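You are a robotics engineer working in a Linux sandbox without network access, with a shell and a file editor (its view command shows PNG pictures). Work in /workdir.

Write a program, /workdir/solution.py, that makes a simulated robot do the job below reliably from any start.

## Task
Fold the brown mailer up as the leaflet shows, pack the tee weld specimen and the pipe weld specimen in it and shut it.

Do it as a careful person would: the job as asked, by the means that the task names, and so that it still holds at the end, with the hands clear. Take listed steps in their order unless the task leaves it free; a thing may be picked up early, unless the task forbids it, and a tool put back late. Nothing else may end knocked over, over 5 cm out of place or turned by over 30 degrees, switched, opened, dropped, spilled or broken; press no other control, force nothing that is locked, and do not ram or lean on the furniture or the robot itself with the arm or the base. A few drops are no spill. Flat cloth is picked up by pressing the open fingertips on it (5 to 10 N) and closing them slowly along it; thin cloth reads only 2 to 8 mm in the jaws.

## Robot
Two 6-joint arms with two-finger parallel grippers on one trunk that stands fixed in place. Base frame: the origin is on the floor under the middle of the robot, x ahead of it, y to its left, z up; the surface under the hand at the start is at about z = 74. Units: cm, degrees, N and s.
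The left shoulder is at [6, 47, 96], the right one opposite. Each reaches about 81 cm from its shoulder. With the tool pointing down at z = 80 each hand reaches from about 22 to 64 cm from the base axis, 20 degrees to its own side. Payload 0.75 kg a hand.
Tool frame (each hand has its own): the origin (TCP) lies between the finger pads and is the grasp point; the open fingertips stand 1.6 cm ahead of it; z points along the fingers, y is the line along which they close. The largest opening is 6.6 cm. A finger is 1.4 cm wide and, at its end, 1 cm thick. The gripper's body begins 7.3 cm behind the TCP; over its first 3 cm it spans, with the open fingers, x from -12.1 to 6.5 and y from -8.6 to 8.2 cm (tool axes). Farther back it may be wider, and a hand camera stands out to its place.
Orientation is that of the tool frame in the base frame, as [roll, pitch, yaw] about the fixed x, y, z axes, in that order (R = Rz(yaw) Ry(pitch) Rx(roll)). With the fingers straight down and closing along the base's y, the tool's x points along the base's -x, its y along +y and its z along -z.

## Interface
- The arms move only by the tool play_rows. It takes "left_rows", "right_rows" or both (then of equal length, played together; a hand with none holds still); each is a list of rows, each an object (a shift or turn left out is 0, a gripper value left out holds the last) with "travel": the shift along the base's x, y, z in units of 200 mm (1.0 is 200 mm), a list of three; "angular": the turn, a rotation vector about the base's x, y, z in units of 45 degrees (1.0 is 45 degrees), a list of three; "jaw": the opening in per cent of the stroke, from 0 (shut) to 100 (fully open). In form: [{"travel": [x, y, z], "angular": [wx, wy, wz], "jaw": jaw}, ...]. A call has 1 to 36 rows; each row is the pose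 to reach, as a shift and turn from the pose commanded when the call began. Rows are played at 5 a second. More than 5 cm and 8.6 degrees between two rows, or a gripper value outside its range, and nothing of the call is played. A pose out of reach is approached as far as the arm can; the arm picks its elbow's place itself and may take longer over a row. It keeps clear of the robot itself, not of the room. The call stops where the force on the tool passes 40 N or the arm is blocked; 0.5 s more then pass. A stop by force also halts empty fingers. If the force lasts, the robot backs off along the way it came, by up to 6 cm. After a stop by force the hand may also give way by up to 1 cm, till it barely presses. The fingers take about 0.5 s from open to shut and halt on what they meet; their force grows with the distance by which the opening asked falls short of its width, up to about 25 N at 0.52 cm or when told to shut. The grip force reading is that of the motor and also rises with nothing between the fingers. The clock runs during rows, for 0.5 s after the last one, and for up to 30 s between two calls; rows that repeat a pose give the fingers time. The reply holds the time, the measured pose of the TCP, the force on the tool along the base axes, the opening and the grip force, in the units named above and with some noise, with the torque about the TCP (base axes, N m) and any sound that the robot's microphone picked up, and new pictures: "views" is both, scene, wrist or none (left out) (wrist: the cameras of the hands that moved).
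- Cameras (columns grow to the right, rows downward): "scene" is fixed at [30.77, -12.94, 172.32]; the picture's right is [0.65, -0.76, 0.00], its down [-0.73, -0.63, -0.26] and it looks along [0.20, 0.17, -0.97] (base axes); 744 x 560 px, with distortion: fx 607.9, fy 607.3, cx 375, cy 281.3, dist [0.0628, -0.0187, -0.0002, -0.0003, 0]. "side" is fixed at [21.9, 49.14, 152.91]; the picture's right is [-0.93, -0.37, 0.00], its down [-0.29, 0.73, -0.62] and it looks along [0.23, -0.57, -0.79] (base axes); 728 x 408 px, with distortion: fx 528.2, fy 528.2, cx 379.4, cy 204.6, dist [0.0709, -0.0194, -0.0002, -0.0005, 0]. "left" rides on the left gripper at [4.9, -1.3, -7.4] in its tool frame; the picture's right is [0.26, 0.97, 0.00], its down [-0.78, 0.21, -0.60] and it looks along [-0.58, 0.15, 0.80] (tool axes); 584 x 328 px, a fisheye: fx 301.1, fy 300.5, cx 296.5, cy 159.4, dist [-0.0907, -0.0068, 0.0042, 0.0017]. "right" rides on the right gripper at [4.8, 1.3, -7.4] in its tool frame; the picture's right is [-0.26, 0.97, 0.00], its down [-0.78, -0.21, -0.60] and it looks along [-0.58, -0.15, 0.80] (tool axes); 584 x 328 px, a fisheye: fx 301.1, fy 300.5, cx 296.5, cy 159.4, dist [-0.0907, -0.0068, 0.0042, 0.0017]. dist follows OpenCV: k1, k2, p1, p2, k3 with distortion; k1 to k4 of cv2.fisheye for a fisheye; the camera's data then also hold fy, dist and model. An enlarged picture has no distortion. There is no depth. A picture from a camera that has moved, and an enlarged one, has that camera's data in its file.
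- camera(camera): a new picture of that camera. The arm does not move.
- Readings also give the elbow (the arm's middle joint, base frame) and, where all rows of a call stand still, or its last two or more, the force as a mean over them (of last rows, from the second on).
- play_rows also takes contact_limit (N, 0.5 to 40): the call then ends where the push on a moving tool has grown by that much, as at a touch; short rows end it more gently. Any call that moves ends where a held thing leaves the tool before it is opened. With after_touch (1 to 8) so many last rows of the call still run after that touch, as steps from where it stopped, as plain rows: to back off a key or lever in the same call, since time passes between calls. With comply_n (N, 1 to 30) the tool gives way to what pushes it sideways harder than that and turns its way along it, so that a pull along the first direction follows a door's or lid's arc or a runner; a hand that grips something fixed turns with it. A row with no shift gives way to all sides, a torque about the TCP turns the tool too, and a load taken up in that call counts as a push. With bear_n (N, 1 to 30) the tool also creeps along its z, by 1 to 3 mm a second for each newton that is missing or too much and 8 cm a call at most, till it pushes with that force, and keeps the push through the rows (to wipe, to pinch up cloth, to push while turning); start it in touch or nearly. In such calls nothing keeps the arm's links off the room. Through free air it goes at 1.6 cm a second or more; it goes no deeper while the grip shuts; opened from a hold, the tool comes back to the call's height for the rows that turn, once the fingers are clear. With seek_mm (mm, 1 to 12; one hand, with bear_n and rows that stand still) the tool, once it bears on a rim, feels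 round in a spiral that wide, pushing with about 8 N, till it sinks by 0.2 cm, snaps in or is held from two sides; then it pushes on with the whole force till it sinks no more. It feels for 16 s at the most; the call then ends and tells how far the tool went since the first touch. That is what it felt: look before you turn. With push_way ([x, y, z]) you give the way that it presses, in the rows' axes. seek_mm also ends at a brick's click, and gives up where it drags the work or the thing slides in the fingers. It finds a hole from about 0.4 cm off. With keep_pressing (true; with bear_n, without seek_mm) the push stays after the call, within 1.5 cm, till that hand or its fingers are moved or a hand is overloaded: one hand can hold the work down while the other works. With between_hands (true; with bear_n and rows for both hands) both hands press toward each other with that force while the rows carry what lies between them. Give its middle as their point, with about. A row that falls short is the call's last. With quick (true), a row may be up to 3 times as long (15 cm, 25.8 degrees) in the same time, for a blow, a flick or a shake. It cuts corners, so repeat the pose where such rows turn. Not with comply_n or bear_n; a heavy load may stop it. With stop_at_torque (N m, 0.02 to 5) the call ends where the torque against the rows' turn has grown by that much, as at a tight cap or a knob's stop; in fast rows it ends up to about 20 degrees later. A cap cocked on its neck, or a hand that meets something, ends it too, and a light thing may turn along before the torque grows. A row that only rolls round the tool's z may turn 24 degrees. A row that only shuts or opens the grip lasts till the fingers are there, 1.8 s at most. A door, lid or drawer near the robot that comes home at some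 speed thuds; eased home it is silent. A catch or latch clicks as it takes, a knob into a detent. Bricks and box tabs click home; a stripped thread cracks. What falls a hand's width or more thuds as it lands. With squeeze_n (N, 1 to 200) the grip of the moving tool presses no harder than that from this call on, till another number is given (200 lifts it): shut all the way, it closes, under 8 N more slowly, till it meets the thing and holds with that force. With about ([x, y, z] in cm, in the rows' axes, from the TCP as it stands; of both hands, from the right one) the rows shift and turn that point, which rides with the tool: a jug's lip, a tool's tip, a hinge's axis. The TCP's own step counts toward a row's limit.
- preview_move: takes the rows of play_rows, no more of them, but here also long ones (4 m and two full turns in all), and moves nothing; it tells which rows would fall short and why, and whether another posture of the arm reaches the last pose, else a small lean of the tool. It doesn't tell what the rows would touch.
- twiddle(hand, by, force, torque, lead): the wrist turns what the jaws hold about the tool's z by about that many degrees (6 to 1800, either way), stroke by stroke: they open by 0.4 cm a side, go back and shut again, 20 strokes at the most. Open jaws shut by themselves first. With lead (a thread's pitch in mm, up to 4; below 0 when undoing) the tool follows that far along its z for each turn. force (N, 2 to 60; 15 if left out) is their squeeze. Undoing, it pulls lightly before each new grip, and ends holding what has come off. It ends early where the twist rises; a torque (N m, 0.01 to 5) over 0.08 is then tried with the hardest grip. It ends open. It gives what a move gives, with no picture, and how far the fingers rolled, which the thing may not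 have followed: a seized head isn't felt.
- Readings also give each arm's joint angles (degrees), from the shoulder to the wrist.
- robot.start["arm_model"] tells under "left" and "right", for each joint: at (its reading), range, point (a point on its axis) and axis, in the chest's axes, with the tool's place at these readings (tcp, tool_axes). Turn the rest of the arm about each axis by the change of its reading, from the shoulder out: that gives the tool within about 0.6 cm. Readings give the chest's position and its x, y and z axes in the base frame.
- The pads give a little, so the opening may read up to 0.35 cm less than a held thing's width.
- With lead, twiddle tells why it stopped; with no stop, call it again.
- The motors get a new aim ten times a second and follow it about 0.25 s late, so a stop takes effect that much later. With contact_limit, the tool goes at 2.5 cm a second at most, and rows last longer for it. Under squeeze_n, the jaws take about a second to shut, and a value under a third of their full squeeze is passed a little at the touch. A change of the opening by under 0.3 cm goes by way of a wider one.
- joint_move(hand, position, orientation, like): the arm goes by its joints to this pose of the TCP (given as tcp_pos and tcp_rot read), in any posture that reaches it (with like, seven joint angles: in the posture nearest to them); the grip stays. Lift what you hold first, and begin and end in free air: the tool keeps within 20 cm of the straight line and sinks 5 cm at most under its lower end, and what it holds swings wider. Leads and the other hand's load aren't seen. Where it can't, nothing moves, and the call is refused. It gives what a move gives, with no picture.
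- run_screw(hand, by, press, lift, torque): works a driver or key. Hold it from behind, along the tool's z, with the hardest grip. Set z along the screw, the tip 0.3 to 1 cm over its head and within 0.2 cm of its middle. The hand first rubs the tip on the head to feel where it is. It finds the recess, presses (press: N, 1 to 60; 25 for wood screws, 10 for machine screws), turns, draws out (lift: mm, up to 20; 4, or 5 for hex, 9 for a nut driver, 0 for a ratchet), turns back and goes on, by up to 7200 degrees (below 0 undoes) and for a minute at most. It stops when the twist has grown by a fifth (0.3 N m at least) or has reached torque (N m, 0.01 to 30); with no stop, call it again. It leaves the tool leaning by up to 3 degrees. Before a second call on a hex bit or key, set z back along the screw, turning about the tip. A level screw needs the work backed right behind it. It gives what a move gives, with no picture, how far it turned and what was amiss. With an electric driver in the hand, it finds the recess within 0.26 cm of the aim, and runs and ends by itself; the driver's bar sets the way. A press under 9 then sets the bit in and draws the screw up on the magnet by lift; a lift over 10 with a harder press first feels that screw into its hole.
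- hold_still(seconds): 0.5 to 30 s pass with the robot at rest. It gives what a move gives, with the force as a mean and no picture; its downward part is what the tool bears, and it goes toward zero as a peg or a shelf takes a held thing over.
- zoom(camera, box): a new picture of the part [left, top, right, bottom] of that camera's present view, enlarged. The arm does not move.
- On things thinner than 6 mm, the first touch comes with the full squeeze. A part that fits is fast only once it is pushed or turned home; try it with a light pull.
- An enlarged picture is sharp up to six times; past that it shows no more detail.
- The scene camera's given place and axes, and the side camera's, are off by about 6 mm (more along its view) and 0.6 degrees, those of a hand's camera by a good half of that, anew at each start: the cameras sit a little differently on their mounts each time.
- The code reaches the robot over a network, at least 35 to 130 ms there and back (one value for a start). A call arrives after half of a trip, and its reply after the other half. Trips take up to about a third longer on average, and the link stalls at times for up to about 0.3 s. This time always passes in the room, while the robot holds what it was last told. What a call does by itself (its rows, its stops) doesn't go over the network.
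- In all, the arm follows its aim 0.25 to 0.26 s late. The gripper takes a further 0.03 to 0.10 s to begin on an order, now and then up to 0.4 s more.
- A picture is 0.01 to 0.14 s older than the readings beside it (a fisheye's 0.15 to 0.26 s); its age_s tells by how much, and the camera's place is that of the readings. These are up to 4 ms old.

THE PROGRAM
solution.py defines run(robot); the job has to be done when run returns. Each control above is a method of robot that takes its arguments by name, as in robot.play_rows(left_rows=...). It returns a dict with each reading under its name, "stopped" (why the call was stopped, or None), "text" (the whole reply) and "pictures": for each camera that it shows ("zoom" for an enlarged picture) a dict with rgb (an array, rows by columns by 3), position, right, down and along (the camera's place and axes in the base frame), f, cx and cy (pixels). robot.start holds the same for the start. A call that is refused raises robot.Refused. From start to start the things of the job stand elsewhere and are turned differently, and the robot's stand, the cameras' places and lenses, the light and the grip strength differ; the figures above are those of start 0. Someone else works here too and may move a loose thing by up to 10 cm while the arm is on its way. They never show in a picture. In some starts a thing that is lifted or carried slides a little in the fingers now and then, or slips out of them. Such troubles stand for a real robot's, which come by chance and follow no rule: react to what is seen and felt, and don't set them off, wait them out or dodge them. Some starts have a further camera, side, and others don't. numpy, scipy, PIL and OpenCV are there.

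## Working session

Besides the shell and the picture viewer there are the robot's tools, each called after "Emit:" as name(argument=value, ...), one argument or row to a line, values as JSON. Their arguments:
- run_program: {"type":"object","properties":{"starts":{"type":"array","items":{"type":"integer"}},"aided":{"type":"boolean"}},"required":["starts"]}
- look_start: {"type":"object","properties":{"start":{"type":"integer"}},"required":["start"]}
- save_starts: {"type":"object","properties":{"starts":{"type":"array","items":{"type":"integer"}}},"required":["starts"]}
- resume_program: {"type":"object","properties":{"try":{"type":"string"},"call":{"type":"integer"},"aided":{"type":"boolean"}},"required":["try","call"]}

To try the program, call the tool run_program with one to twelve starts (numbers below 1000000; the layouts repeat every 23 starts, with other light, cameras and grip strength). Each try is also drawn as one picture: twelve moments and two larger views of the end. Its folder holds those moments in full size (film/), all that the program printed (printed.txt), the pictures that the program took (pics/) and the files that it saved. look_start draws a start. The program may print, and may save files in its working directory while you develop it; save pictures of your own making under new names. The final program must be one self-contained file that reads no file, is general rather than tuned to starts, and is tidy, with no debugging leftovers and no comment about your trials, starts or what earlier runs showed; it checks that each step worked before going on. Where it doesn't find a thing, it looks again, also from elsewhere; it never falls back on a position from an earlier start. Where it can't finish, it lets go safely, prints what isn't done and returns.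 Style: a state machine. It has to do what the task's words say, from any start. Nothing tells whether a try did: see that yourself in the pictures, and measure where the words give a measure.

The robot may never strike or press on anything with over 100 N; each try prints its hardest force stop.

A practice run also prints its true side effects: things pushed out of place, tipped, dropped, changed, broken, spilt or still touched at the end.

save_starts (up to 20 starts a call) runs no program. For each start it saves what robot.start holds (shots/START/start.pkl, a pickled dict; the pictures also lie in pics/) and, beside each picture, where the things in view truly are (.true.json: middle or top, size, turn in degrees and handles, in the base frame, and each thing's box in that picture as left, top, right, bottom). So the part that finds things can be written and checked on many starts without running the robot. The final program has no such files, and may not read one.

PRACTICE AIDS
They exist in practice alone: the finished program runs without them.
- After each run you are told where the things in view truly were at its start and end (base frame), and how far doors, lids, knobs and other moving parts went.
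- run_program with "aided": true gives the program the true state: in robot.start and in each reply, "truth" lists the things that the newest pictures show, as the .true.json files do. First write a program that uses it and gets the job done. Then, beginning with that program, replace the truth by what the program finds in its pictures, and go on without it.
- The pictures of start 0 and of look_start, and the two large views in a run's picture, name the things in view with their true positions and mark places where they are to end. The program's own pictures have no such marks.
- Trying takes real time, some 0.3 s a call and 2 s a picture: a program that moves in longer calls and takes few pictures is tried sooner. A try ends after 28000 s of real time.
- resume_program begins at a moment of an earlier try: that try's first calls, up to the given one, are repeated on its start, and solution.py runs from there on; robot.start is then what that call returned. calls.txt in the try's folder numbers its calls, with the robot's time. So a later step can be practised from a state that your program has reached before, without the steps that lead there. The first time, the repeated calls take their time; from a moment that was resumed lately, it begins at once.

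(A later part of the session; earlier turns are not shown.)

Emit:
run_program(
  starts=[1012,1013,1014,1015,1016,1017,1018,1019,1020,1021,1022,1023],
  aided=false,
)

```text
start 1012: the program ran to its end; ended at 1045 s after 497 calls; force stops 0; side effects: none; picture: runs/088_start1012/film.png
truly, at the start (base frame, cm): brown mailer middle [35.8, 0.3, 74.1], turned -89.0 degrees; tee weld specimen middle [47.6, -25.2, 74.8], turned -33.0 degrees; brown mailer inside top [36.2, 0.3, 74.3], turned -89.0 degrees; pipe weld specimen middle [61.1, 22.3, 74.8], turned 99.0 degrees; brown mailer right outer wall middle [36.1, -12.0, 74.1], turned to -0.0 degrees (shut 90.0, open 0.0); brown mailer right wall top middle [36.1, -15.3, 74.1], turned to -0.0 degrees (shut 90.0, open 0.0); brown mailer right front ear middle [28.1, -11.1, 74.1], turned to -0.0 degrees (shut 90.0, open 0.0); brown mailer right inner wall middle [36.2, -18.5, 74.1], turned to 0.0 degrees (shut 90.0, open 0.0); brown mailer right back ear middle [44.0, -10.8, 74.1], turned to 0.0 degrees (shut 90.0, open 0.0); brown mailer front wall middle [27.8, 0.1, 74.1], turned to -0.0 degrees (shut 90.0, open 0.0); brown mailer back wall middle [44.0, 0.4, 74.1], turned to -0.0 degrees (shut 90.0, open 0.0); brown mailer right lid wing middle [52.1, -9.8, 74.1], turned to 0.0 degrees (shut 90.0, open 0.0); brown mailer lid middle [51.9, 0.6, 74.1], turned to -0.0 degrees (shut 90.0, open 0.0); brown mailer left front ear middle [27.7, 11.3, 74.1], turned to -0.0 degrees (shut 90.0, open 0.0); brown mailer left outer wall middle [35.6, 12.6, 74.1], turned to -0.0 degrees (shut 90.0, open 0.0); brown mailer left back ear middle [43.6, 11.7, 74.1], turned to 0.0 degrees (shut 90.0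, open 0.0)
truly, at the end (base frame, cm): brown mailer middle [37.1, 0.4, 74.1], turned -90.0 degrees; tee weld specimen middle [35.8, -2.8, 75.1], turned -89.0 degrees; brown mailer inside top [37.5, 0.4, 74.3], turned -90.0 degrees; pipe weld specimen middle [36.1, 3.3, 75.1], turned 71.0 degrees; brown mailer left wall top middle [37.1, 9.4, 80.1], turned to 83.5 degrees (shut 90.0, open 0.0); brown mailer right wall top middle [37.0, -8.6, 80.1], turned to 85.0 degrees (shut 90.0, open 0.0); brown mailer left front ear middle [34.2, 9.4, 77.0], turned to 89.4 degrees (shut 90.0, open 0.0); brown mailer left outer wall middle [37.1, 9.7, 77.1], turned to 89.6 degrees (shut 90.0, open 0.0); brown mailer left inner wall middle [37.1, 9.0, 77.3], turned to 95.8 degrees (shut 90.0, open 0.0); brown mailer left lid wing middle [37.3, 8.4, 77.7], turned to 95.6 degrees (shut 90.0, open 0.0); brown mailer left back ear middle [40.0, 9.4, 76.9], turned to 89.5 degrees (shut 90.0, open 0.0); brown mailer right front ear middle [34.1, -8.6, 77.0], turned to 89.4 degrees (shut 90.0, open 0.0); brown mailer right outer wall middle [37.0, -9.0, 77.1], turned to 89.5 degrees (shut 90.0, open 0.0); brown mailer right lid wing middle [37.2, -7.8, 77.7], turned to 89.8 degrees (shut 90.0, open 0.0); brown mailer right inner wall middle [37.0, -8.3, 77.2], turned to 94.3 degrees (shut 90.0, open 0.0); brown mailer right back ear middle [39.9, -8.6, 76.9], turned to 89.5 degrees (shut 90.0, open 0.0)
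truly, parts that move: brown mailer right outer wall turns from 90 (shut) to 0 (open) degrees: -0 at the start, -0 to 90.4 on the way, 89.5 at the end; brown mailer right wall top turns from 90 (shut) to 0 (open) degrees: -0 at the start, -0 to 99.4 on the way, 85 at the end; brown mailer right front ear turns from 90 (shut) to 0 (open) degrees: -0 at the start, -51 to 150.3 on the way, 89.4 at the end; brown mailer right inner wall turns from 90 (shut) to 0 (open) degrees: 0 at the start, 0 to 110.5 on the way, 94.3 at the end; brown mailer right back ear turns from 90 (shut) to 0 (open) degrees: 0 at the start, -32.9 to 148 on the way, 89.5 at the end; brown mailer front wall turns from 90 (shut) to 0 (open) degrees: -0 at the start, -0 to 154.3 on the way, 89.2 at the end; brown mailer back wall turns from 90 (shut) to 0 (open) degrees: -0 at the start, -0 to 149.4 on the way, 90.9 at the end; brown mailer right lid wing turns from 90 (shut) to 0 (open) degrees: 0 at the start, -16.5 to 152.5 on the way, 89.8 at the end

start 1013: the program ran to its end; ended at 1189 s after 561 calls; force stops 0; side effects: none; picture: runs/088_start1013/film.png
truly, at the start (base frame, cm): brown mailer middle [26.6, -9.1, 74.1], turned -60.0 degrees; tee weld specimen middle [42.5, -25.8, 74.8], turned -11.0 degrees; brown mailer inside top [26.9, -8.9, 74.3], turned -60.0 degrees; pipe weld specimen middle [40.9, 13.0, 74.8], turned -51.0 degrees; brown mailer left lid wing middle [35.2, 8.0, 74.1], turned to 0.0 degrees (shut 90.0, open 0.0); brown mailer left back ear middle [27.8, 4.7, 74.1], turned to 0.0 degrees (shut 90.0, open 0.0); brown mailer lid middle [40.4, -1.0, 74.1], turned to -0.0 degrees (shut 90.0, open 0.0); brown mailer back wall middle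 [33.6, -5.0, 74.1], turned to -0.0 degrees (shut 90.0, open 0.0); brown mailer tuck flap middle [46.9, 2.9, 74.1], turned to -0.0 degrees (shut 90.0, open 0.0); brown mailer left outer wall middle [20.4, 1.6, 74.1], turned to -0.0 degrees (shut 90.0, open 0.0); brown mailer right inner wall middle [36.0, -25.3, 74.1], turned to -0.0 degrees (shut 90.0, open 0.0); brown mailer left wall top middle [18.7, 4.4, 74.1], turned to -0.0 degrees (shut 90.0, open 0.0); brown mailer right wall top middle [34.4, -22.5, 74.1], turned to -0.0 degrees (shut 90.0, open 0.0); brown mailer left inner wall middle [17.1, 7.2, 74.1], turned to -0.0 degrees (shut 90.0, open 0.0); brown mailer right lid wing middle [45.7, -9.9, 74.1], turned to 0.0 degrees (shut 90.0, open 0.0); brown mailer right outer wall middle [32.8, -19.7, 74.1], turned to -0.0 degrees (shut 90.0, open 0.0)
truly, at the end (base frame, cm): brown mailer middle [37.6, 0.0, 74.1], turned -93.0 degrees; tee weld specimen middle [36.4, -3.5, 75.1], turned -94.0 degrees; brown mailer inside top [38.0, 0.0, 74.3], turned -93.0 degrees; pipe weld specimen middle [36.9, 3.2, 75.1], turned -69.0 degrees; brown mailer left wall top middle [38.1, 9.0, 80.1], turned to 82.7 degrees (shut 90.0, open 0.0); brown mailer right wall top middle [37.1, -9.0, 80.1], turned to 83.1 degrees (shut 90.0, open 0.0); brown mailer right outer wall middle [37.0, -9.3, 77.1], turned to 89.6 degrees (shut 90.0, open 0.0); brown mailer left outer wall middle [38.1, 9.3, 77.1], turned to 89.6 degrees (shut 90.0, open 0.0); brown mailer right front ear middle [34.1, -8.8, 77.0], turned to 89.4 degrees (shut 90.0, open 0.0); brown mailer left inner wall middle [38.1, 8.6, 77.3], turned to 96.5 degrees (shut 90.0, open 0.0); brown mailer right lid wing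 middle [37.2, -8.2, 77.7], turned to 89.0 degrees (shut 90.0, open 0.0); brown mailer right inner wall middle [37.1, -8.6, 77.3], turned to 96.2 degrees (shut 90.0, open 0.0); brown mailer left lid wing middle [38.1, 8.1, 77.7], turned to 93.1 degrees (shut 90.0, open 0.0); brown mailer right back ear middle [39.9, -9.2, 76.9], turned to 89.5 degrees (shut 90.0, open 0.0); brown mailer left back ear middle [40.9, 8.8, 76.9], turned to 89.5 degrees (shut 90.0, open 0.0); brown mailer lid middle [37.6, 0.0, 79.8], turned to 91.4 degrees (shut 90.0, open 0.0)
truly, parts that move: brown mailer left lid wing turns from 90 (shut) to 0 (open) degrees: 0 at the start, 0 to 157.9 on the way, 93.1 at the end; brown mailer left back ear turns from 90 (shut) to 0 (open) degrees: 0 at the start, -34.6 to 145.5 on the way, 89.5 at the end; brown mailer lid turns from 90 (shut) to 0 (open) degrees: -0 at the start, -0.7 to 91.4 on the way, 91.4 at the end; brown mailer back wall turns from 90 (shut) to 0 (open) degrees: -0 at the start, -0 to 149.6 on the way, 91.2 at the end; brown mailer tuck flap turns from 90 (shut) to 0 (open) degrees: -0 at the start, -0.8 to 118.6 on the way, 88.2 at the end; brown mailer left outer wall turns from 90 (shut) to 0 (open) degrees: -0 at the start, -0.1 to 90.4 on the way, 89.6 at the end; brown mailer right inner wall turns from 90 (shut) to 0 (open) degrees: -0 at the start, -0 to 110.4 on the way, 96.2 at the end; brown mailer left wall top turns from 90 (shut) to 0 (open) degrees: -0 at the start, -0.8 to 98.5 on the way, 82.7 at the end

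start 1014: the program ran to its end; ended at 1031 s after 483 calls; force stops 0; side effects: none; picture: runs/088_start1014/film.png
truly, at the start (base frame, cm): brown mailer middle [29.4, -6.2, 74.1], turned -89.0 degrees; tee weld specimen middle [41.7, -25.7, 74.8], turned 108.0 degrees; brown mailer inside top [29.8, -6.2, 74.3], turned -89.0 degrees; pipe weld specimen middle [51.2, 15.7, 74.8], turned -28.0 degrees; brown mailer right back ear middle [37.4, -17.4, 74.1], turned to 0.0 degrees (shut 90.0, open 0.0); brown mailer right outer wall middle [29.5, -18.5, 74.1], turned to -0.0 degrees (shut 90.0, open 0.0); brown mailer right wall top middle [29.5, -21.8, 74.1], turned to -0.0 degrees (shut 90.0, open 0.0); brown mailer right lid wing middle [45.5, -16.4, 74.1], turned to 0.0 degrees (shut 90.0, open 0.0); brown mailer left back ear middle [37.2, 5.1, 74.1], turned to 0.0 degrees (shut 90.0, open 0.0); brown mailer left wall top middle [29.2, 9.4, 74.1], turned to -0.0 degrees (shut 90.0, open 0.0); brown mailer right inner wall middle [29.5, -25.0, 74.1], turned to -0.0 degrees (shut 90.0, open 0.0); brown mailer left outer wall middle [29.3, 6.1, 74.1], turned to -0.0 degrees (shut 90.0, open 0.0); brown mailer left inner wall middle [29.2, 12.6, 74.1], turned to -0.0 degrees (shut 90.0, open 0.0); brown mailer back wall middle [37.5, -6.1, 74.1], turned to -0.0 degrees (shut 90.0, open 0.0); brown mailer left lid wing middle [45.3, 4.3, 74.1], turned to 0.0 degrees (shut 90.0, open 0.0); brown mailer lid middle [45.4, -6.0, 74.1], turned to -0.0 degrees (shut 90.0, open 0.0)
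truly, at the end (base frame, cm): brown mailer middle [37.0, -0.2, 74.1], turned -89.0 degrees; tee weld specimen middle [36.2, -3.7, 75.1], turned -88.0 degrees; brown mailer inside top [37.4, -0.1, 74.3], turned -89.0 degrees; pipe weld specimen middle [36.2, 3.3, 75.1], turned -44.0 degrees; brown mailer left wall top middle [36.9, 8.9, 80.1], turned to 83.8 degrees (shut 90.0, open 0.0); brown mailer right wall top middle [37.1, -9.2, 80.1], turned to 82.7 degrees (shut 90.0, open 0.0); brown mailer left front ear middle [33.9, 8.8, 77.0], turned to 89.4 degrees (shut 90.0, open 0.0); brown mailer left outer wall middle [36.9, 9.2, 77.1], turned to 89.6 degrees (shut 90.0, open 0.0); brown mailer left inner wall middle [36.9, 8.5, 77.3], turned to 95.4 degrees (shut 90.0, open 0.0); brown mailer left lid wing middle [37.0, 7.8, 77.7], turned to 95.7 degrees (shut 90.0, open 0.0); brown mailer right front ear middle [34.2, -9.2, 77.0], turned to 89.4 degrees (shut 90.0, open 0.0); brown mailer right outer wall middle [37.1, -9.5, 77.1], turned to 89.6 degrees (shut 90.0, open 0.0); brown mailer left back ear middle [39.7, 8.9, 76.9], turned to 89.5 degrees (shut 90.0, open 0.0); brown mailer right lid wing middle [37.3, -8.4, 77.7], turned to 89.0 degrees (shut 90.0, open 0.0); brown mailer right inner wall middle [37.1, -8.8, 77.3], turned to 96.5 degrees (shut 90.0, open 0.0); brown mailer right back ear middle [40.0, -9.1, 76.9], turned to 89.5 degrees (shut 90.0, open 0.0)
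truly, parts that move: brown mailer right back ear turns from 90 (shut) to 0 (open) degrees: 0 at the start, -26.5 to 144 on the way, 89.5 at the end; brown mailer right outer wall turns from 90 (shut) to 0 (open) degrees: -0 at the start, -0.1 to 90.3 on the way, 89.6 at the end; brown mailer right wall top turns from 90 (shut) to 0 (open) degrees: -0 at the start, -0 to 98.8 on the way, 82.7 at the end; brown mailer right lid wing turns from 90 (shut) to 0 (open) degrees: 0 at the start, -14.8 to 151 on the way, 89 at the end; brown mailer left back ear turns from 90 (shut) to 0 (open) degrees: 0 at the start, -26.5 to 145.3 on the way, 89.5 at the end; brown mailer left wall top turns from 90 (shut) to 0 (open) degrees: -0 at the start, -0.7 to 98.7 on the way, 83.8 at the end; brown mailer right inner wall turns from 90 (shut) to 0 (open) degrees: -0 at the start, -0 to 111.2 on the way, 96.5 at the end; brown mailer left outer wall turns from 90 (shut) to 0 (open) degrees: -0 at the start, -0.1 to 90.4 on the way, 89.6 at the end

start 1015: the program ran to its end; ended at 1006 s after 473 calls; force stops 0; side effects: none; picture: runs/088_start1015/film.png
truly, at the start (base frame, cm): brown mailer middle [29.4, -3.3, 74.1], turned -72.0 degrees; tee weld specimen middle [44.4, -31.8, 74.8], turned 138.0 degrees; brown mailer inside top [29.8, -3.2, 74.3], turned -72.0 degrees; pipe weld specimen middle [51.6, 13.6, 74.8], turned 30.0 degrees; brown mailer right inner wall middle [35.2, -21.2, 74.1], turned to -0.0 degrees (shut 90.0, open 0.0); brown mailer right wall top middle [34.2, -18.1, 74.1], turned to -0.0 degrees (shut 90.0, open 0.0); brown mailer right outer wall middle [33.2, -15.0, 74.1], turned to -0.0 degrees (shut 90.0, open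 0.0); brown mailer left back ear middle [33.6, 9.8, 74.1], turned to 0.0 degrees (shut 90.0, open 0.0); brown mailer right back ear middle [40.5, -11.6, 74.1], turned to 0.0 degrees (shut 90.0, open 0.0); brown mailer left lid wing middle [41.6, 11.5, 74.1], turned to 0.0 degrees (shut 90.0, open 0.0); brown mailer left outer wall middle [25.7, 8.4, 74.1], turned to -0.0 degrees (shut 90.0, open 0.0); brown mailer back wall middle [37.2, -0.8, 74.1], turned to -0.0 degrees (shut 90.0, open 0.0); brown mailer right front ear middle [25.3, -16.4, 74.1], turned to -0.0 degrees (shut 90.0, open 0.0); brown mailer left wall top middle [24.7, 11.5, 74.1], turned to -0.0 degrees (shut 90.0, open 0.0); brown mailer lid middle [44.7, 1.6, 74.1], turned to -0.0 degrees (shut 90.0, open 0.0); brown mailer left inner wall middle [23.7, 14.6, 74.1], turned to -0.0 degrees (shut 90.0, open 0.0)
truly, at the end (base frame, cm): brown mailer middle [39.0, 0.3, 74.1], turned -90.0 degrees; tee weld specimen middle [39.3, -3.0, 75.1], turned 90.0 degrees; brown mailer inside top [39.4, 0.3, 74.3], turned -90.0 degrees; pipe weld specimen middle [38.4, 3.5, 75.1], turned 17.0 degrees; brown mailer left wall top middle [39.0, 9.3, 80.1], turned to 83.3 degrees (shut 90.0, open 0.0); brown mailer right wall top middle [39.0, -8.7, 80.1], turned to 81.3 degrees (shut 90.0, open 0.0); brown mailer left front ear middle [36.0, 9.3, 77.0], turned to 89.4 degrees (shut 90.0, open 0.0); brown mailer left outer wall middle [39.0, 9.6, 77.1], turned to 89.6 degrees (shut 90.0, open 0.0); brown mailer left inner wall middle [39.0, 8.9, 77.3], turned to 95.9 degrees (shut 90.0, open 0.0); brown mailer left lid wing middle [39.1, 8.4, 77.7], turned to 91.9 degrees (shut 90.0, open 0.0); brown mailer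 right front ear middle [36.1, -8.7, 77.0], turned to 89.4 degrees (shut 90.0, open 0.0); brown mailer right outer wall middle [39.0, -9.1, 77.1], turned to 89.6 degrees (shut 90.0, open 0.0); brown mailer right inner wall middle [39.0, -8.4, 77.3], turned to 97.9 degrees (shut 90.0, open 0.0); brown mailer left back ear middle [41.8, 9.3, 76.9], turned to 89.5 degrees (shut 90.0, open 0.0); brown mailer right lid wing middle [39.2, -7.5, 77.7], turned to 100.1 degrees (shut 90.0, open 0.0); brown mailer right back ear middle [41.9, -8.7, 76.9], turned to 89.5 degrees (shut 90.0, open 0.0)
truly, parts that move: brown mailer right inner wall turns from 90 (shut) to 0 (open) degrees: -0 at the start, -0 to 110.8 on the way, 97.9 at the end; brown mailer right wall top turns from 90 (shut) to 0 (open) degrees: -0 at the start, -0 to 99.3 on the way, 81.3 at the end; brown mailer right outer wall turns from 90 (shut) to 0 (open) degrees: -0 at the start, -0.1 to 90.4 on the way, 89.6 at the end; brown mailer left back ear turns from 90 (shut) to 0 (open) degrees: 0 at the start, -28.3 to 147.6 on the way, 89.5 at the end; brown mailer right back ear turns from 90 (shut) to 0 (open) degrees: 0 at the start, -28.3 to 146.9 on the way, 89.5 at the end; brown mailer left lid wing turns from 90 (shut) to 0 (open) degrees: 0 at the start, 0 to 155.7 on the way, 91.9 at the end; brown mailer left outer wall turns from 90 (shut) to 0 (open) degrees: -0 at the start, -0.1 to 90.4 on the way, 89.6 at the end; brown mailer back wall turns from 90 (shut) to 0 (open) degrees: -0 at the start, -0 to 148.3 on the way, 90.8 at the end

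start 1016: the program ran to its end; ended at 1083 s after 515 calls; force stops 0; side effects: none; picture: runs/088_start1016/film.png
truly, at the start (base frame, cm): brown mailer middle [33.4, -2.2, 74.1], turned -75.0 degrees; tee weld specimen middle [51.6, -22.1, 74.8], turned 96.0 degrees; brown mailer inside top [33.7, -2.1, 74.3], turned -75.0 degrees; pipe weld specimen middle [53.9, 25.4, 74.8], turned 24.0 degrees; monitor power key middle [49.2, -64.4, 102.2], slid to -0.0 (shut 0.0, open 0.2); teaching monitor middle [32.7, -91.5, 121.9], turned to 0.0 degrees (shut -8.0, open 3.0); brown mailer left inner wall middle [28.6, 16.0, 74.1], turned to -0.0 degrees (shut 90.0, open 0.0); brown mailer left wall top middle [29.4, 12.9, 74.1], turned to -0.0 degrees (shut 90.0, open 0.0); brown mailer left outer wall middle [30.2, 9.7, 74.1], turned to -0.0 degrees (shut 90.0, open 0.0); brown mailer left back ear middle [38.2, 10.7, 74.1], turned to 0.0 degrees (shut 90.0, open 0.0); brown mailer left front ear middle [22.8, 6.7, 74.1], turned to -0.0 degrees (shut 90.0, open 0.0); screen lift column middle [41.3, -94.7, 93.3], slid to -0.0 (shut -5.0, open 15.0); brown mailer left lid wing middle [46.3, 11.9, 74.1], turned to 0.0 degrees (shut 90.0, open 0.0); brown mailer back wall middle [41.2, -0.1, 74.1], turned to -0.0 degrees (shut 90.0, open 0.0); brown mailer front wall middle [25.5, -4.2, 74.1], turned to 0.0 degrees (shut 90.0, open 0.0); brown mailer lid middle [48.9, 1.9, 74.1], turned to -0.0 degrees (shut 90.0, open 0.0)
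truly, at the end (base frame, cm): brown mailer middle [36.1, -0.1, 74.1], turned -90.0 degrees; tee weld specimen middle [36.1, -3.4, 75.1], turned -1.0 degrees; brown mailer inside top [36.5, -0.1, 74.3], turned -90.0 degrees; pipe weld specimen middle [35.3, 3.2, 75.1], turned 11.0 degrees; brown mailer left wall top middle [36.0, 8.9, 80.1], turned to 85.1 degrees (shut 90.0, open 0.0); brown mailer right wall top middle [36.2, -9.1, 80.1], turned to 83.5 degrees (shut 90.0, open 0.0); brown mailer left front ear middle [33.1, 8.9, 77.0], turned to 89.4 degrees (shut 90.0, open 0.0); brown mailer left outer wall middle [36.0, 9.2, 77.1], turned to 89.5 degrees (shut 90.0, open 0.0); brown mailer left inner wall middle [36.1, 8.5, 77.2], turned to 94.2 degrees (shut 90.0, open 0.0); brown mailer right front ear middle [33.2, -9.2, 77.0], turned to 89.4 degrees (shut 90.0, open 0.0); brown mailer left lid wing middle [36.2, 7.9, 77.7], turned to 94.5 degrees (shut 90.0, open 0.0); brown mailer right outer wall middle [36.2, -9.5, 77.1], turned to 89.6 degrees (shut 90.0, open 0.0); brown mailer right lid wing middle [36.3, -8.4, 77.7], turned to 89.0 degrees (shut 90.0, open 0.0); brown mailer right inner wall middle [36.2, -8.8, 77.3], turned to 95.7 degrees (shut 90.0, open 0.0); brown mailer left back ear middle [38.9, 8.9, 76.9], turned to 89.5 degrees (shut 90.0, open 0.0); brown mailer right back ear middle [39.0, -9.1, 76.9], turned to 89.5 degrees (shut 90.0, open 0.0)
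truly, parts that move: monitor power key slides from 0 (shut) to 2 (open) mm: -0 at the start, -0 to -0 on the way, -0 at the end; teaching monitor turns from -8 (shut) to 3 (open) degrees: 0 at the start, 0 to 0 on the way, 0 at the end; brown mailer left inner wall turns from 90 (shut) to 0 (open) degrees: -0 at the start, -0 to 101.4 on the way, 94.2 at the end; brown mailer left wall top turns from 90 (shut) to 0 (open) degrees: -0 at the start, -0.7 to 99 on the way, 85.1 at the end; brown mailer left outer wall turns from 90 (shut) to 0 (open) degrees: -0 at the start, -0.1 to 90.4 on the way, 89.5 at the end; brown mailer left back ear turns from 90 (shut) to 0 (open) degrees: 0 at the start, -32.8 to 148.8 on the way, 89.5 at the end; brown mailer left front ear turns from 90 (shut) to 0 (open) degrees: -0 at the start, -40.5 to 147.8 on the way, 89.4 at the end; screen lift column slides from -50 (shut) to 150 (open) mm: -0 at the start, -0 to -0 on the way, -0 at the end

start 1017: the program ran to its end; ended at 1150 s after 558 calls; force stops 0; side effects: none; picture: runs/088_start1017/film.png
truly, at the start (base frame, cm): brown mailer middle [39.0, -1.8, 74.1], turned -52.0 degrees; tee weld specimen middle [63.0, -19.3, 74.8], turned -164.0 degrees; brown mailer inside top [39.3, -1.6, 74.3], turned -52.0 degrees; pipe weld specimen middle [54.4, 22.1, 74.8], turned 105.0 degrees; brown mailer left back ear middle [38.2, 11.9, 74.1], turned to 0.0 degrees (shut 90.0, open 0.0); brown mailer right front ear middle [39.7, -15.6, 74.1], turned to -0.0 degrees (shut 90.0, open 0.0); brown mailer left lid wing middle [45.1, 16.3, 74.1], turned to 0.0 degrees (shut 90.0, open 0.0); brown mailer left outer wall middle [31.3, 7.8, 74.1],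 turned to -0.0 degrees (shut 90.0, open 0.0); brown mailer left wall top middle [29.3, 10.4, 74.1], turned to -0.0 degrees (shut 90.0, open 0.0); brown mailer back wall middle [45.3, 3.2, 74.1], turned to -0.0 degrees (shut 90.0, open 0.0); brown mailer left inner wall middle [27.3, 12.9, 74.1], turned to -0.0 degrees (shut 90.0, open 0.0); brown mailer lid middle [51.5, 8.2, 74.1], turned to -0.0 degrees (shut 90.0, open 0.0); brown mailer right outer wall middle [46.6, -11.4, 74.1], turned to -0.0 degrees (shut 90.0, open 0.0); brown mailer right wall top middle [48.7, -14.0, 74.1], turned to -0.0 degrees (shut 90.0, open 0.0); brown mailer front wall middle [32.7, -6.8, 74.1], turned to 0.0 degrees (shut 90.0, open 0.0); brown mailer right inner wall middle [50.7, -16.5, 74.1], turned to -0.0 degrees (shut 90.0, open 0.0)
truly, at the end (base frame, cm): brown mailer middle [37.1, 0.6, 74.1], turned -88.0 degrees; tee weld specimen middle [37.6, -2.6, 75.1], turned 92.0 degrees; brown mailer inside top [37.5, 0.6, 74.3], turned -88.0 degrees; pipe weld specimen middle [36.0, 4.0, 75.1], turned 94.0 degrees; brown mailer left wall top middle [36.8, 9.6, 80.1], turned to 82.0 degrees (shut 90.0, open 0.0); brown mailer right wall top middle [37.5, -8.5, 80.1], turned to 82.7 degrees (shut 90.0, open 0.0); brown mailer left front ear middle [33.8, 9.4, 77.0], turned to 89.4 degrees (shut 90.0, open 0.0); brown mailer left outer wall middle [36.8, 9.9, 77.1], turned to 89.6 degrees (shut 90.0, open 0.0); brown mailer right front ear middle [34.6, -8.6, 77.0], turned to 89.4 degrees (shut 90.0, open 0.0); brown mailer left inner wall middle [36.8, 9.2, 77.3], turned to 97.3 degrees (shut 90.0, open 0.0); brown mailer right outer wall middle [37.5, -8.8, 77.1], turned to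 89.6 degrees (shut 90.0, open 0.0); brown mailer left lid wing middle [36.9, 8.5, 77.7], turned to 96.6 degrees (shut 90.0, open 0.0); brown mailer right inner wall middle [37.5, -8.1, 77.3], turned to 96.5 degrees (shut 90.0, open 0.0); brown mailer right lid wing middle [37.6, -7.5, 77.7], turned to 94.7 degrees (shut 90.0, open 0.0); brown mailer left back ear middle [39.6, 9.7, 76.9], turned to 89.5 degrees (shut 90.0, open 0.0); brown mailer right back ear middle [40.3, -8.3, 76.9], turned to 89.5 degrees (shut 90.0, open 0.0)
truly, parts that move: brown mailer left back ear turns from 90 (shut) to 0 (open) degrees: 0 at the start, -32.9 to 148 on the way, 89.5 at the end; brown mailer right front ear turns from 90 (shut) to 0 (open) degrees: -0 at the start, -34.1 to 149.5 on the way, 89.4 at the end; brown mailer left lid wing turns from 90 (shut) to 0 (open) degrees: 0 at the start, 0 to 165.2 on the way, 96.6 at the end; brown mailer left outer wall turns from 90 (shut) to 0 (open) degrees: -0 at the start, -0.1 to 90.4 on the way, 89.6 at the end; brown mailer left wall top turns from 90 (shut) to 0 (open) degrees: -0 at the start, -0.7 to 99.4 on the way, 82 at the end; brown mailer back wall turns from 90 (shut) to 0 (open) degrees: -0 at the start, -0 to 149.4 on the way, 91.2 at the end; brown mailer left inner wall turns from 90 (shut) to 0 (open) degrees: -0 at the start, -0 to 110 on the way, 97.3 at the end; brown mailer lid turns from 90 (shut) to 0 (open) degrees: -0 at the start, -0.3 to 91.5 on the way, 91.5 at the end

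start 1018: the program ran to its end; ended at 1126 s after 515 calls; force stops 0; side effects: none; picture: runs/088_start1018/film.png
truly, at the start (base frame, cm): brown mailer middle [35.2, -5.2, 74.1], turned -116.0 degrees; tee weld specimen middle [37.4, -36.9, 74.8], turned 137.0 degrees; brown mailer inside top [35.6, -5.4, 74.3], turned -116.0 degrees; pipe weld specimen middle [59.8, 18.1, 74.8], turned 57.0 degrees; brown mailer left front ear middle [33.1, 8.4, 74.1], turned to -0.0 degrees (shut 90.0, open 0.0); brown mailer left outer wall middle [40.7, 5.8, 74.1], turned to -0.0 degrees (shut 90.0, open 0.0); brown mailer left wall top middle [42.2, 8.8, 74.1], turned to -0.0 degrees (shut 90.0, open 0.0); brown mailer left inner wall middle [43.6, 11.6, 74.1], turned to -0.0 degrees (shut 90.0, open 0.0); brown mailer front wall middle [28.0, -1.6, 74.1], turned to 0.0 degrees (shut 90.0, open 0.0); brown mailer right back ear middle [37.3, -18.8, 74.1], turned to 0.0 degrees (shut 90.0, open 0.0); brown mailer right inner wall middle [26.8, -22.0, 74.1], turned to 0.0 degrees (shut 90.0, open 0.0); brown mailer right wall top middle [28.3, -19.1, 74.1], turned to -0.0 degrees (shut 90.0, open 0.0); brown mailer right outer wall middle [29.7, -16.2, 74.1], turned to -0.0 degrees (shut 90.0, open 0.0); brown mailer left back ear middle [47.3, 1.3, 74.1], turned to 0.0 degrees (shut 90.0, open 0.0); brown mailer right lid wing middle [45.0, -21.6, 74.1], turned to 0.0 degrees (shut 90.0, open 0.0); brown mailer back wall middle [42.5, -8.8, 74.1], turned to -0.0 degrees (shut 90.0, open 0.0)
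truly, at the end (base frame, cm): brown mailer middle [37.6, 0.5, 74.1], turned -90.0 degrees; tee weld specimen middle [36.4, -2.7, 75.1], turned -91.0 degrees; brown mailer inside top [38.0, 0.5, 74.3], turned -90.0 degrees; pipe weld specimen middle [36.5, 3.9, 75.1], turned 44.0 degrees; brown mailer left wall top middle [37.6, 9.5, 80.1], turned to 82.3 degrees (shut 90.0, open 0.0); brown mailer right wall top middle [37.6, -8.6, 80.1], turned to 85.1 degrees (shut 90.0, open 0.0); brown mailer left front ear middle [34.6, 9.5, 77.0], turned to 89.4 degrees (shut 90.0, open 0.0); brown mailer right front ear middle [34.7, -8.6, 77.0], turned to 89.4 degrees (shut 90.0, open 0.0); brown mailer left outer wall middle [37.6, 9.8, 77.1], turned to 89.6 degrees (shut 90.0, open 0.0); brown mailer right outer wall middle [37.6, -8.9, 77.1], turned to 89.5 degrees (shut 90.0, open 0.0); brown mailer left inner wall middle [37.6, 9.1, 77.3], turned to 97.0 degrees (shut 90.0, open 0.0); brown mailer left lid wing middle [37.7, 8.5, 77.7], turned to 94.0 degrees (shut 90.0, open 0.0); brown mailer right inner wall middle [37.6, -8.2, 77.2], turned to 94.2 degrees (shut 90.0, open 0.0); brown mailer right lid wing middle [37.8, -7.4, 77.7], turned to 99.0 degrees (shut 90.0, open 0.0); brown mailer left back ear middle [40.4, 9.5, 76.9], turned to 89.5 degrees (shut 90.0, open 0.0); brown mailer right back ear middle [40.5, -8.5, 76.9], turned to 89.5 degrees (shut 90.0, open 0.0)
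truly, parts that move: brown mailer left front ear turns from 90 (shut) to 0 (open) degrees: -0 at the start, -54.7 to 152 on the way, 89.4 at the end; brown mailer left outer wall turns from 90 (shut) to 0 (open) degrees: -0 at the start, -0.1 to 90.4 on the way, 89.6 at the end; brown mailer left wall top turns from 90 (shut) to 0 (open) degrees: -0 at the start, -0.6 to 98.7 on the way, 82.3 at the end; brown mailer left inner wall turns from 90 (shut) to 0 (open) degrees: -0 at the start, -0 to 109.7 on the way, 97 at the end; brown mailer front wall turns from 90 (shut) to 0 (open) degrees: 0 at the start, 0 to 155.4 on the way, 89.1 at the end; brown mailer right back ear turns from 90 (shut) to 0 (open) degrees: 0 at the start, -27.2 to 147.4 on the way, 89.5 at the end; brown mailer right inner wall turns from 90 (shut) to 0 (open) degrees: 0 at the start, 0 to 101 on the way, 94.2 at the end; brown mailer right wall top turns from 90 (shut) to 0 (open) degrees: -0 at the start, -0 to 98.8 on the way, 85.1 at the end

start 1019: the program ran to its end; ended at 1069 s after 513 calls; force stops 0; side effects: none; picture: runs/088_start1019/film.png
truly, at the start (base frame, cm): brown mailer middle [37.6, -12.5, 74.1], turned -103.0 degrees; tee weld specimen middle [52.3, -32.7, 74.8], turned -21.0 degrees; brown mailer inside top [38.0, -12.6, 74.3], turned -103.0 degrees; pipe weld specimen middle [52.1, 21.7, 74.8], turned -51.0 degrees; brown mailer left front ear middle [32.4, 0.2, 74.1], turned to -0.0 degrees (shut 90.0, open 0.0); brown mailer left wall top middle [41.1, 2.7, 74.1], turned to -0.0 degrees (shut 90.0, open 0.0); brown mailer left inner wall middle [41.8, 5.8, 74.1], turned to -0.0 degrees (shut 90.0, open 0.0); brown mailer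 left outer wall middle [40.4, -0.5, 74.1], turned to -0.0 degrees (shut 90.0, open 0.0); brown mailer right inner wall middle [33.4, -30.8, 74.1], turned to -0.0 degrees (shut 90.0, open 0.0); brown mailer right wall top middle [34.1, -27.7, 74.1], turned to -0.0 degrees (shut 90.0, open 0.0); brown mailer right back ear middle [42.9, -25.2, 74.1], turned to 0.0 degrees (shut 90.0, open 0.0); brown mailer right outer wall middle [34.9, -24.5, 74.1], turned to -0.0 degrees (shut 90.0, open 0.0); brown mailer left back ear middle [47.9, -3.3, 74.1], turned to 0.0 degrees (shut 90.0, open 0.0); brown mailer right lid wing middle [51.0, -26.2, 74.1], turned to 0.0 degrees (shut 90.0, open 0.0); brown mailer front wall middle [29.8, -10.7, 74.1], turned to 0.0 degrees (shut 90.0, open 0.0); brown mailer right front ear middle [27.3, -21.7, 74.1], turned to -0.0 degrees (shut 90.0, open 0.0)
truly, at the end (base frame, cm): brown mailer middle [35.9, 0.2, 74.1], turned -89.0 degrees; tee weld specimen middle [35.1, -3.0, 75.1], turned -89.0 degrees; brown mailer inside top [36.3, 0.3, 74.3], turned -89.0 degrees; pipe weld specimen middle [35.7, 3.5, 75.1], turned -67.0 degrees; brown mailer left wall top middle [35.7, 9.3, 80.1], turned to 83.2 degrees (shut 90.0, open 0.0); brown mailer right wall top middle [36.1, -8.8, 80.1], turned to 83.5 degrees (shut 90.0, open 0.0); brown mailer left front ear middle [32.8, 9.2, 77.0], turned to 89.4 degrees (shut 90.0, open 0.0); brown mailer left outer wall middle [35.7, 9.6, 77.1], turned to 89.6 degrees (shut 90.0, open 0.0); brown mailer left inner wall middle [35.7, 8.9, 77.3], turned to 96.0 degrees (shut 90.0, open 0.0); brown mailer left lid wing middle [35.8, 8.3, 77.7], turned to 93.8 degrees (shut 90.0, open 0.0); brown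 mailer right front ear middle [33.2, -8.8, 77.0], turned to 89.4 degrees (shut 90.0, open 0.0); brown mailer right outer wall middle [36.1, -9.1, 77.1], turned to 89.6 degrees (shut 90.0, open 0.0); brown mailer right lid wing middle [36.2, -8.0, 77.7], turned to 89.0 degrees (shut 90.0, open 0.0); brown mailer right inner wall middle [36.1, -8.4, 77.3], turned to 95.7 degrees (shut 90.0, open 0.0); brown mailer left back ear middle [38.5, 9.3, 76.9], turned to 89.5 degrees (shut 90.0, open 0.0); brown mailer right back ear middle [39.0, -8.7, 76.9], turned to 89.5 degrees (shut 90.0, open 0.0)
truly, parts that move: brown mailer left front ear turns from 90 (shut) to 0 (open) degrees: -0 at the start, -36.3 to 150.4 on the way, 89.4 at the end; brown mailer left wall top turns from 90 (shut) to 0 (open) degrees: -0 at the start, -0.7 to 98.3 on the way, 83.2 at the end; brown mailer left inner wall turns from 90 (shut) to 0 (open) degrees: -0 at the start, -0 to 109.6 on the way, 96 at the end; brown mailer left outer wall turns from 90 (shut) to 0 (open) degrees: -0 at the start, -0.1 to 90.1 on the way, 89.6 at the end; brown mailer right inner wall turns from 90 (shut) to 0 (open) degrees: -0 at the start, -0 to 110.5 on the way, 95.7 at the end; brown mailer right wall top turns from 90 (shut) to 0 (open) degrees: -0 at the start, -0 to 98.6 on the way, 83.5 at the end; brown mailer right back ear turns from 90 (shut) to 0 (open) degrees: 0 at the start, -36.1 to 148 on the way, 89.5 at the end; brown mailer right outer wall turns from 90 (shut) to 0 (open) degrees: -0 at the start, -0.1 to 90.4 on the way, 89.6 at the end

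start 1020: the program ran to its end; ended at 1208 s after 570 calls; force stops 1, the hardest at 40 N; side effects: none; picture: runs/088_start1020/film.png
truly, at the start (base frame, cm): brown mailer middle [38.0, -0.8, 74.1], turned -160.0 degrees; tee weld specimen middle [40.0, -31.9, 74.8], turned 20.0 degrees; brown mailer inside top [38.1, -1.2, 74.3], turned -160.0 degrees; pipe weld specimen middle [69.5, 18.9, 74.8], turned 9.0 degrees; brown mailer tuck flap middle [45.9, -23.1, 74.1], turned to -0.0 degrees (shut 90.0, open 0.0); brown mailer lid middle [43.4, -15.9, 74.1], turned to -0.0 degrees (shut 90.0, open 0.0); brown mailer right lid wing middle [33.6, -19.4, 74.1], turned to 0.0 degrees (shut 90.0, open 0.0); brown mailer left lid wing middle [53.1, -12.5, 74.1], turned to 0.0 degrees (shut 90.0, open 0.0); mailer leaflet middle [68.4, -31.1, 87.3], turned -131.0 degrees; brown mailer back wall middle [40.7, -8.5, 74.1], turned to -0.0 degrees (shut 90.0, open 0.0); brown mailer right back ear middle [30.1, -12.1, 74.1], turned to 0.0 degrees (shut 90.0, open 0.0); brown mailer left back ear middle [51.2, -4.5, 74.1], turned to 0.0 degrees (shut 90.0, open 0.0); short square tube offcut middle [62.2, 87.7, 106.1], turned 135.0 degrees; brown mailer right outer wall middle [26.4, -5.0, 74.1], turned to -0.0 degrees (shut 90.0, open 0.0); medium square tube offcut middle [60.1, 95.5, 107.1], turned 127.0 degrees; brown mailer right wall top middle [23.3, -6.1, 74.1], turned to -0.0 degrees (shut 90.0, open 0.0)
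truly, at the end (base frame, cm): brown mailer middle [38.3, 1.6, 74.1], turned -91.0 degrees; tee weld specimen middle [36.8, -1.6, 75.1], turned -90.0 degrees; brown mailer inside top [38.7, 1.5, 74.3], turned -91.0 degrees; pipe weld specimen middle [37.5, 4.9, 75.1], turned 10.0 degrees; brown mailer left wall top middle [38.5, 10.6, 80.1], turned to 84.0 degrees (shut 90.0, open 0.0); brown mailer right wall top middle [38.2, -7.5, 80.1], turned to 82.8 degrees (shut 90.0, open 0.0); brown mailer left front ear middle [35.6, 10.6, 77.0], turned to 89.4 degrees (shut 90.0, open 0.0); brown mailer left outer wall middle [38.5, 10.9, 77.1], turned to 89.6 degrees (shut 90.0, open 0.0); brown mailer left inner wall middle [38.5, 10.2, 77.3], turned to 95.2 degrees (shut 90.0, open 0.0); brown mailer left lid wing middle [38.6, 9.6, 77.7], turned to 95.0 degrees (shut 90.0, open 0.0); brown mailer right front ear middle [35.2, -7.4, 77.0], turned to 89.4 degrees (shut 90.0, open 0.0); brown mailer right outer wall middle [38.2, -7.8, 77.1], turned to 89.6 degrees (shut 90.0, open 0.0); brown mailer right lid wing middle [38.3, -6.7, 77.7], turned to 89.0 degrees (shut 90.0, open 0.0); brown mailer right inner wall middle [38.2, -7.1, 77.3], turned to 96.4 degrees (shut 90.0, open 0.0); brown mailer left back ear middle [41.3, 10.5, 76.9], turned to 89.5 degrees (shut 90.0, open 0.0); brown mailer right back ear middle [41.0, -7.5, 76.9], turned to 89.5 degrees (shut 90.0, open 0.0)
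truly, parts that move: brown mailer tuck flap turns from 90 (shut) to 0 (open) degrees: -0 at the start, -0.1 to 122.1 on the way, 88.1 at the end; brown mailer lid turns from 90 (shut) to 0 (open) degrees: -0 at the start, -0.7 to 91.4 on the way, 91.4 at the end; brown mailer right lid wing turns from 90 (shut) to 0 (open) degrees: 0 at the start, -16.3 to 151.5 on the way, 89 at the end; brown mailer left lid wing turns from 90 (shut) to 0 (open) degrees: 0 at the start, 0 to 160.7 on the way, 95 at the end; brown mailer back wall turns from 90 (shut) to 0 (open) degrees: -0 at the start, -0.1 to 148.4 on the way, 91.2 at the end; brown mailer right back ear turns from 90 (shut) to 0 (open) degrees: 0 at the start, -28.9 to 144.6 on the way, 89.5 at the end; brown mailer left back ear turns from 90 (shut) to 0 (open) degrees: 0 at the start, -28.9 to 148.5 on the way, 89.5 at the end; brown mailer right outer wall turns from 90 (shut) to 0 (open) degrees: -0 at the start, -0.1 to 90.4 on the way, 89.6 at the end

start 1021: the program ran to its end; ended at 1028 s after 479 calls; force stops 0; side effects: none; picture: runs/088_start1021/film.png
truly, at the start (base frame, cm): brown mailer middle [32.7, -14.4, 74.1], turned -78.0 degrees; tee weld specimen middle [52.4, -40.0, 74.8], turned -166.0 degrees; brown mailer inside top [33.1, -14.3, 74.3], turned -78.0 degrees; pipe weld specimen middle [43.7, 13.5, 74.8], turned -90.0 degrees; brown mailer right inner wall middle [36.4, -32.8, 74.1], turned to -0.0 degrees (shut 90.0, open 0.0); brown mailer left inner wall middle [28.9, 4.0, 74.1], turned to -0.0 degrees (shut 90.0, open 0.0); brown mailer left wall top middle [29.6, 0.9, 74.1], turned to -0.0 degrees (shut 90.0, open 0.0); brown mailer left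 back ear middle [38.2, -1.8, 74.1], turned to 0.0 degrees (shut 90.0, open 0.0); brown mailer right wall top middle [35.8, -29.7, 74.1], turned to -0.0 degrees (shut 90.0, open 0.0); brown mailer left outer wall middle [30.2, -2.3, 74.1], turned to -0.0 degrees (shut 90.0, open 0.0); brown mailer right outer wall middle [35.1, -26.4, 74.1], turned to -0.0 degrees (shut 90.0, open 0.0); brown mailer left lid wing middle [46.4, -1.0, 74.1], turned to 0.0 degrees (shut 90.0, open 0.0); brown mailer left front ear middle [22.6, -5.0, 74.1], turned to -0.0 degrees (shut 90.0, open 0.0); brown mailer right front ear middle [27.1, -27.0, 74.1], turned to -0.0 degrees (shut 90.0, open 0.0); brown mailer right back ear middle [42.7, -23.8, 74.1], turned to 0.0 degrees (shut 90.0, open 0.0); brown mailer back wall middle [40.6, -12.8, 74.1], turned to -0.0 degrees (shut 90.0, open 0.0)
truly, at the end (base frame, cm): brown mailer middle [35.7, 0.6, 74.1], turned -88.0 degrees; tee weld specimen middle [35.8, -2.8, 75.1], turned 92.0 degrees; brown mailer inside top [36.1, 0.6, 74.3], turned -88.0 degrees; pipe weld specimen middle [35.0, 3.9, 75.1], turned 108.0 degrees; brown mailer left wall top middle [35.4, 9.6, 80.1], turned to 83.4 degrees (shut 90.0, open 0.0); brown mailer right wall top middle [36.0, -8.4, 80.1], turned to 83.2 degrees (shut 90.0, open 0.0); brown mailer left front ear middle [32.4, 9.5, 77.0], turned to 89.4 degrees (shut 90.0, open 0.0); brown mailer left outer wall middle [35.4, 10.0, 77.1], turned to 89.6 degrees (shut 90.0, open 0.0); brown mailer left lid wing middle [35.5, 8.9, 77.7], turned to 89.0 degrees (shut 90.0, open 0.0); brown mailer left inner wall middle [35.4, 9.3, 77.3], turned to 95.9 degrees (shut 90.0, open 0.0); brown mailer right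 front ear middle [33.1, -8.5, 77.0], turned to 89.4 degrees (shut 90.0, open 0.0); brown mailer left back ear middle [38.2, 9.7, 76.9], turned to 89.5 degrees (shut 90.0, open 0.0); brown mailer right outer wall middle [36.0, -8.7, 77.1], turned to 89.6 degrees (shut 90.0, open 0.0); brown mailer right lid wing middle [36.1, -7.6, 77.7], turned to 89.8 degrees (shut 90.0, open 0.0); brown mailer right inner wall middle [36.0, -8.0, 77.3], turned to 96.1 degrees (shut 90.0, open 0.0); brown mailer right back ear middle [38.8, -8.3, 76.9], turned to 89.5 degrees (shut 90.0, open 0.0)
truly, parts that move: brown mailer right inner wall turns from 90 (shut) to 0 (open) degrees: -0 at the start, -0 to 110.1 on the way, 96.1 at the end; brown mailer left inner wall turns from 90 (shut) to 0 (open) degrees: -0 at the start, -0 to 109.3 on the way, 95.9 at the end; brown mailer left wall top turns from 90 (shut) to 0 (open) degrees: -0 at the start, -0.6 to 99.1 on the way, 83.4 at the end; brown mailer left back ear turns from 90 (shut) to 0 (open) degrees: 0 at the start, -28.6 to 149.2 on the way, 89.5 at the end; brown mailer right wall top turns from 90 (shut) to 0 (open) degrees: -0 at the start, -0 to 99.2 on the way, 83.2 at the end; brown mailer left outer wall turns from 90 (shut) to 0 (open) degrees: -0 at the start, -0.2 to 90.4 on the way, 89.6 at the end; brown mailer right outer wall turns from 90 (shut) to 0 (open) degrees: -0 at the start, -0.1 to 90.4 on the way, 89.6 at the end; brown mailer left lid wing turns from 90 (shut) to 0 (open) degrees: 0 at the start, 0 to 162.8 on the way, 89 at the end

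start 1022: the program ran to its end; ended at 1054 s after 481 calls; force stops 0; side effects: none; picture: runs/088_start1022/film.png
truly, at the start (base frame, cm): brown mailer middle [29.5, 7.2, 74.1], turned -91.0 degrees; tee weld specimen middle [39.0, -12.1, 74.8], turned 169.0 degrees; brown mailer inside top [29.9, 7.1, 74.3], turned -91.0 degrees; pipe weld specimen middle [48.9, 44.9, 74.8], turned 128.0 degrees; brown mailer left inner wall middle [29.9, 25.9, 74.1], turned to -0.0 degrees (shut 90.0, open 0.0); brown mailer left wall top middle [29.8, 22.7, 74.1], turned to -0.0 degrees (shut 90.0, open 0.0); brown mailer left outer wall middle [29.8, 19.5, 74.1], turned to -0.0 degrees (shut 90.0, open 0.0); brown mailer left back ear middle [37.7, 18.2, 74.1], turned to 0.0 degrees (shut 90.0, open 0.0); brown mailer left front ear middle [21.8, 18.6, 74.1], turned to -0.0 degrees (shut 90.0, open 0.0); brown mailer left lid wing middle [45.8, 17.1, 74.1], turned to 0.0 degrees (shut 90.0, open 0.0); brown mailer right outer wall middle [29.2, -5.1, 74.1], turned to -0.0 degrees (shut 90.0, open 0.0); brown mailer right wall top middle [29.1, -8.4, 74.1], turned to -0.0 degrees (shut 90.0, open 0.0); brown mailer right inner wall middle [29.0, -11.6, 74.1], turned to -0.0 degrees (shut 90.0, open 0.0); brown mailer right front ear middle [21.2, -3.9, 74.1], turned to -0.0 degrees (shut 90.0, open 0.0); brown mailer right back ear middle [37.1, -4.3, 74.1], turned to 0.0 degrees (shut 90.0, open 0.0); brown mailer back wall middle [37.6, 7.0, 74.1], turned to -0.0 degrees (shut 90.0, open 0.0)
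truly, at the end (base frame, cm): brown mailer middle [37.8, 0.9, 74.1], turned -87.0 degrees; tee weld specimen middle [38.3, -2.4, 75.1], turned 94.0 degrees; brown mailer inside top [38.2, 0.9, 74.3], turned -87.0 degrees; pipe weld specimen middle [36.4, 4.1, 75.1], turned 102.0 degrees; brown mailer left wall top middle [37.2, 9.9, 80.1], turned to 82.5 degrees (shut 90.0, open 0.0); brown mailer right wall top middle [38.3, -8.1, 80.1], turned to 84.2 degrees (shut 90.0, open 0.0); brown mailer left front ear middle [34.3, 9.7, 77.0], turned to 89.5 degrees (shut 90.0, open 0.0); brown mailer left outer wall middle [37.2, 10.2, 77.1], turned to 89.6 degrees (shut 90.0, open 0.0); brown mailer left inner wall middle [37.3, 9.5, 77.3], turned to 96.7 degrees (shut 90.0, open 0.0); brown mailer left lid wing middle [37.4, 9.0, 77.7], turned to 92.2 degrees (shut 90.0, open 0.0); brown mailer right front ear middle [35.4, -8.3, 77.0], turned to 89.4 degrees (shut 90.0, open 0.0); brown mailer left back ear middle [40.1, 10.1, 76.9], turned to 89.5 degrees (shut 90.0, open 0.0); brown mailer right outer wall middle [38.3, -8.4, 77.1], turned to 89.6 degrees (shut 90.0, open 0.0); brown mailer right inner wall middle [38.3, -7.7, 77.3], turned to 95.1 degrees (shut 90.0, open 0.0); brown mailer right lid wing middle [38.4, -7.0, 77.7], turned to 98.6 degrees (shut 90.0, open 0.0); brown mailer right back ear middle [41.2, -7.9, 76.9], turned to 89.5 degrees (shut 90.0, open 0.0)
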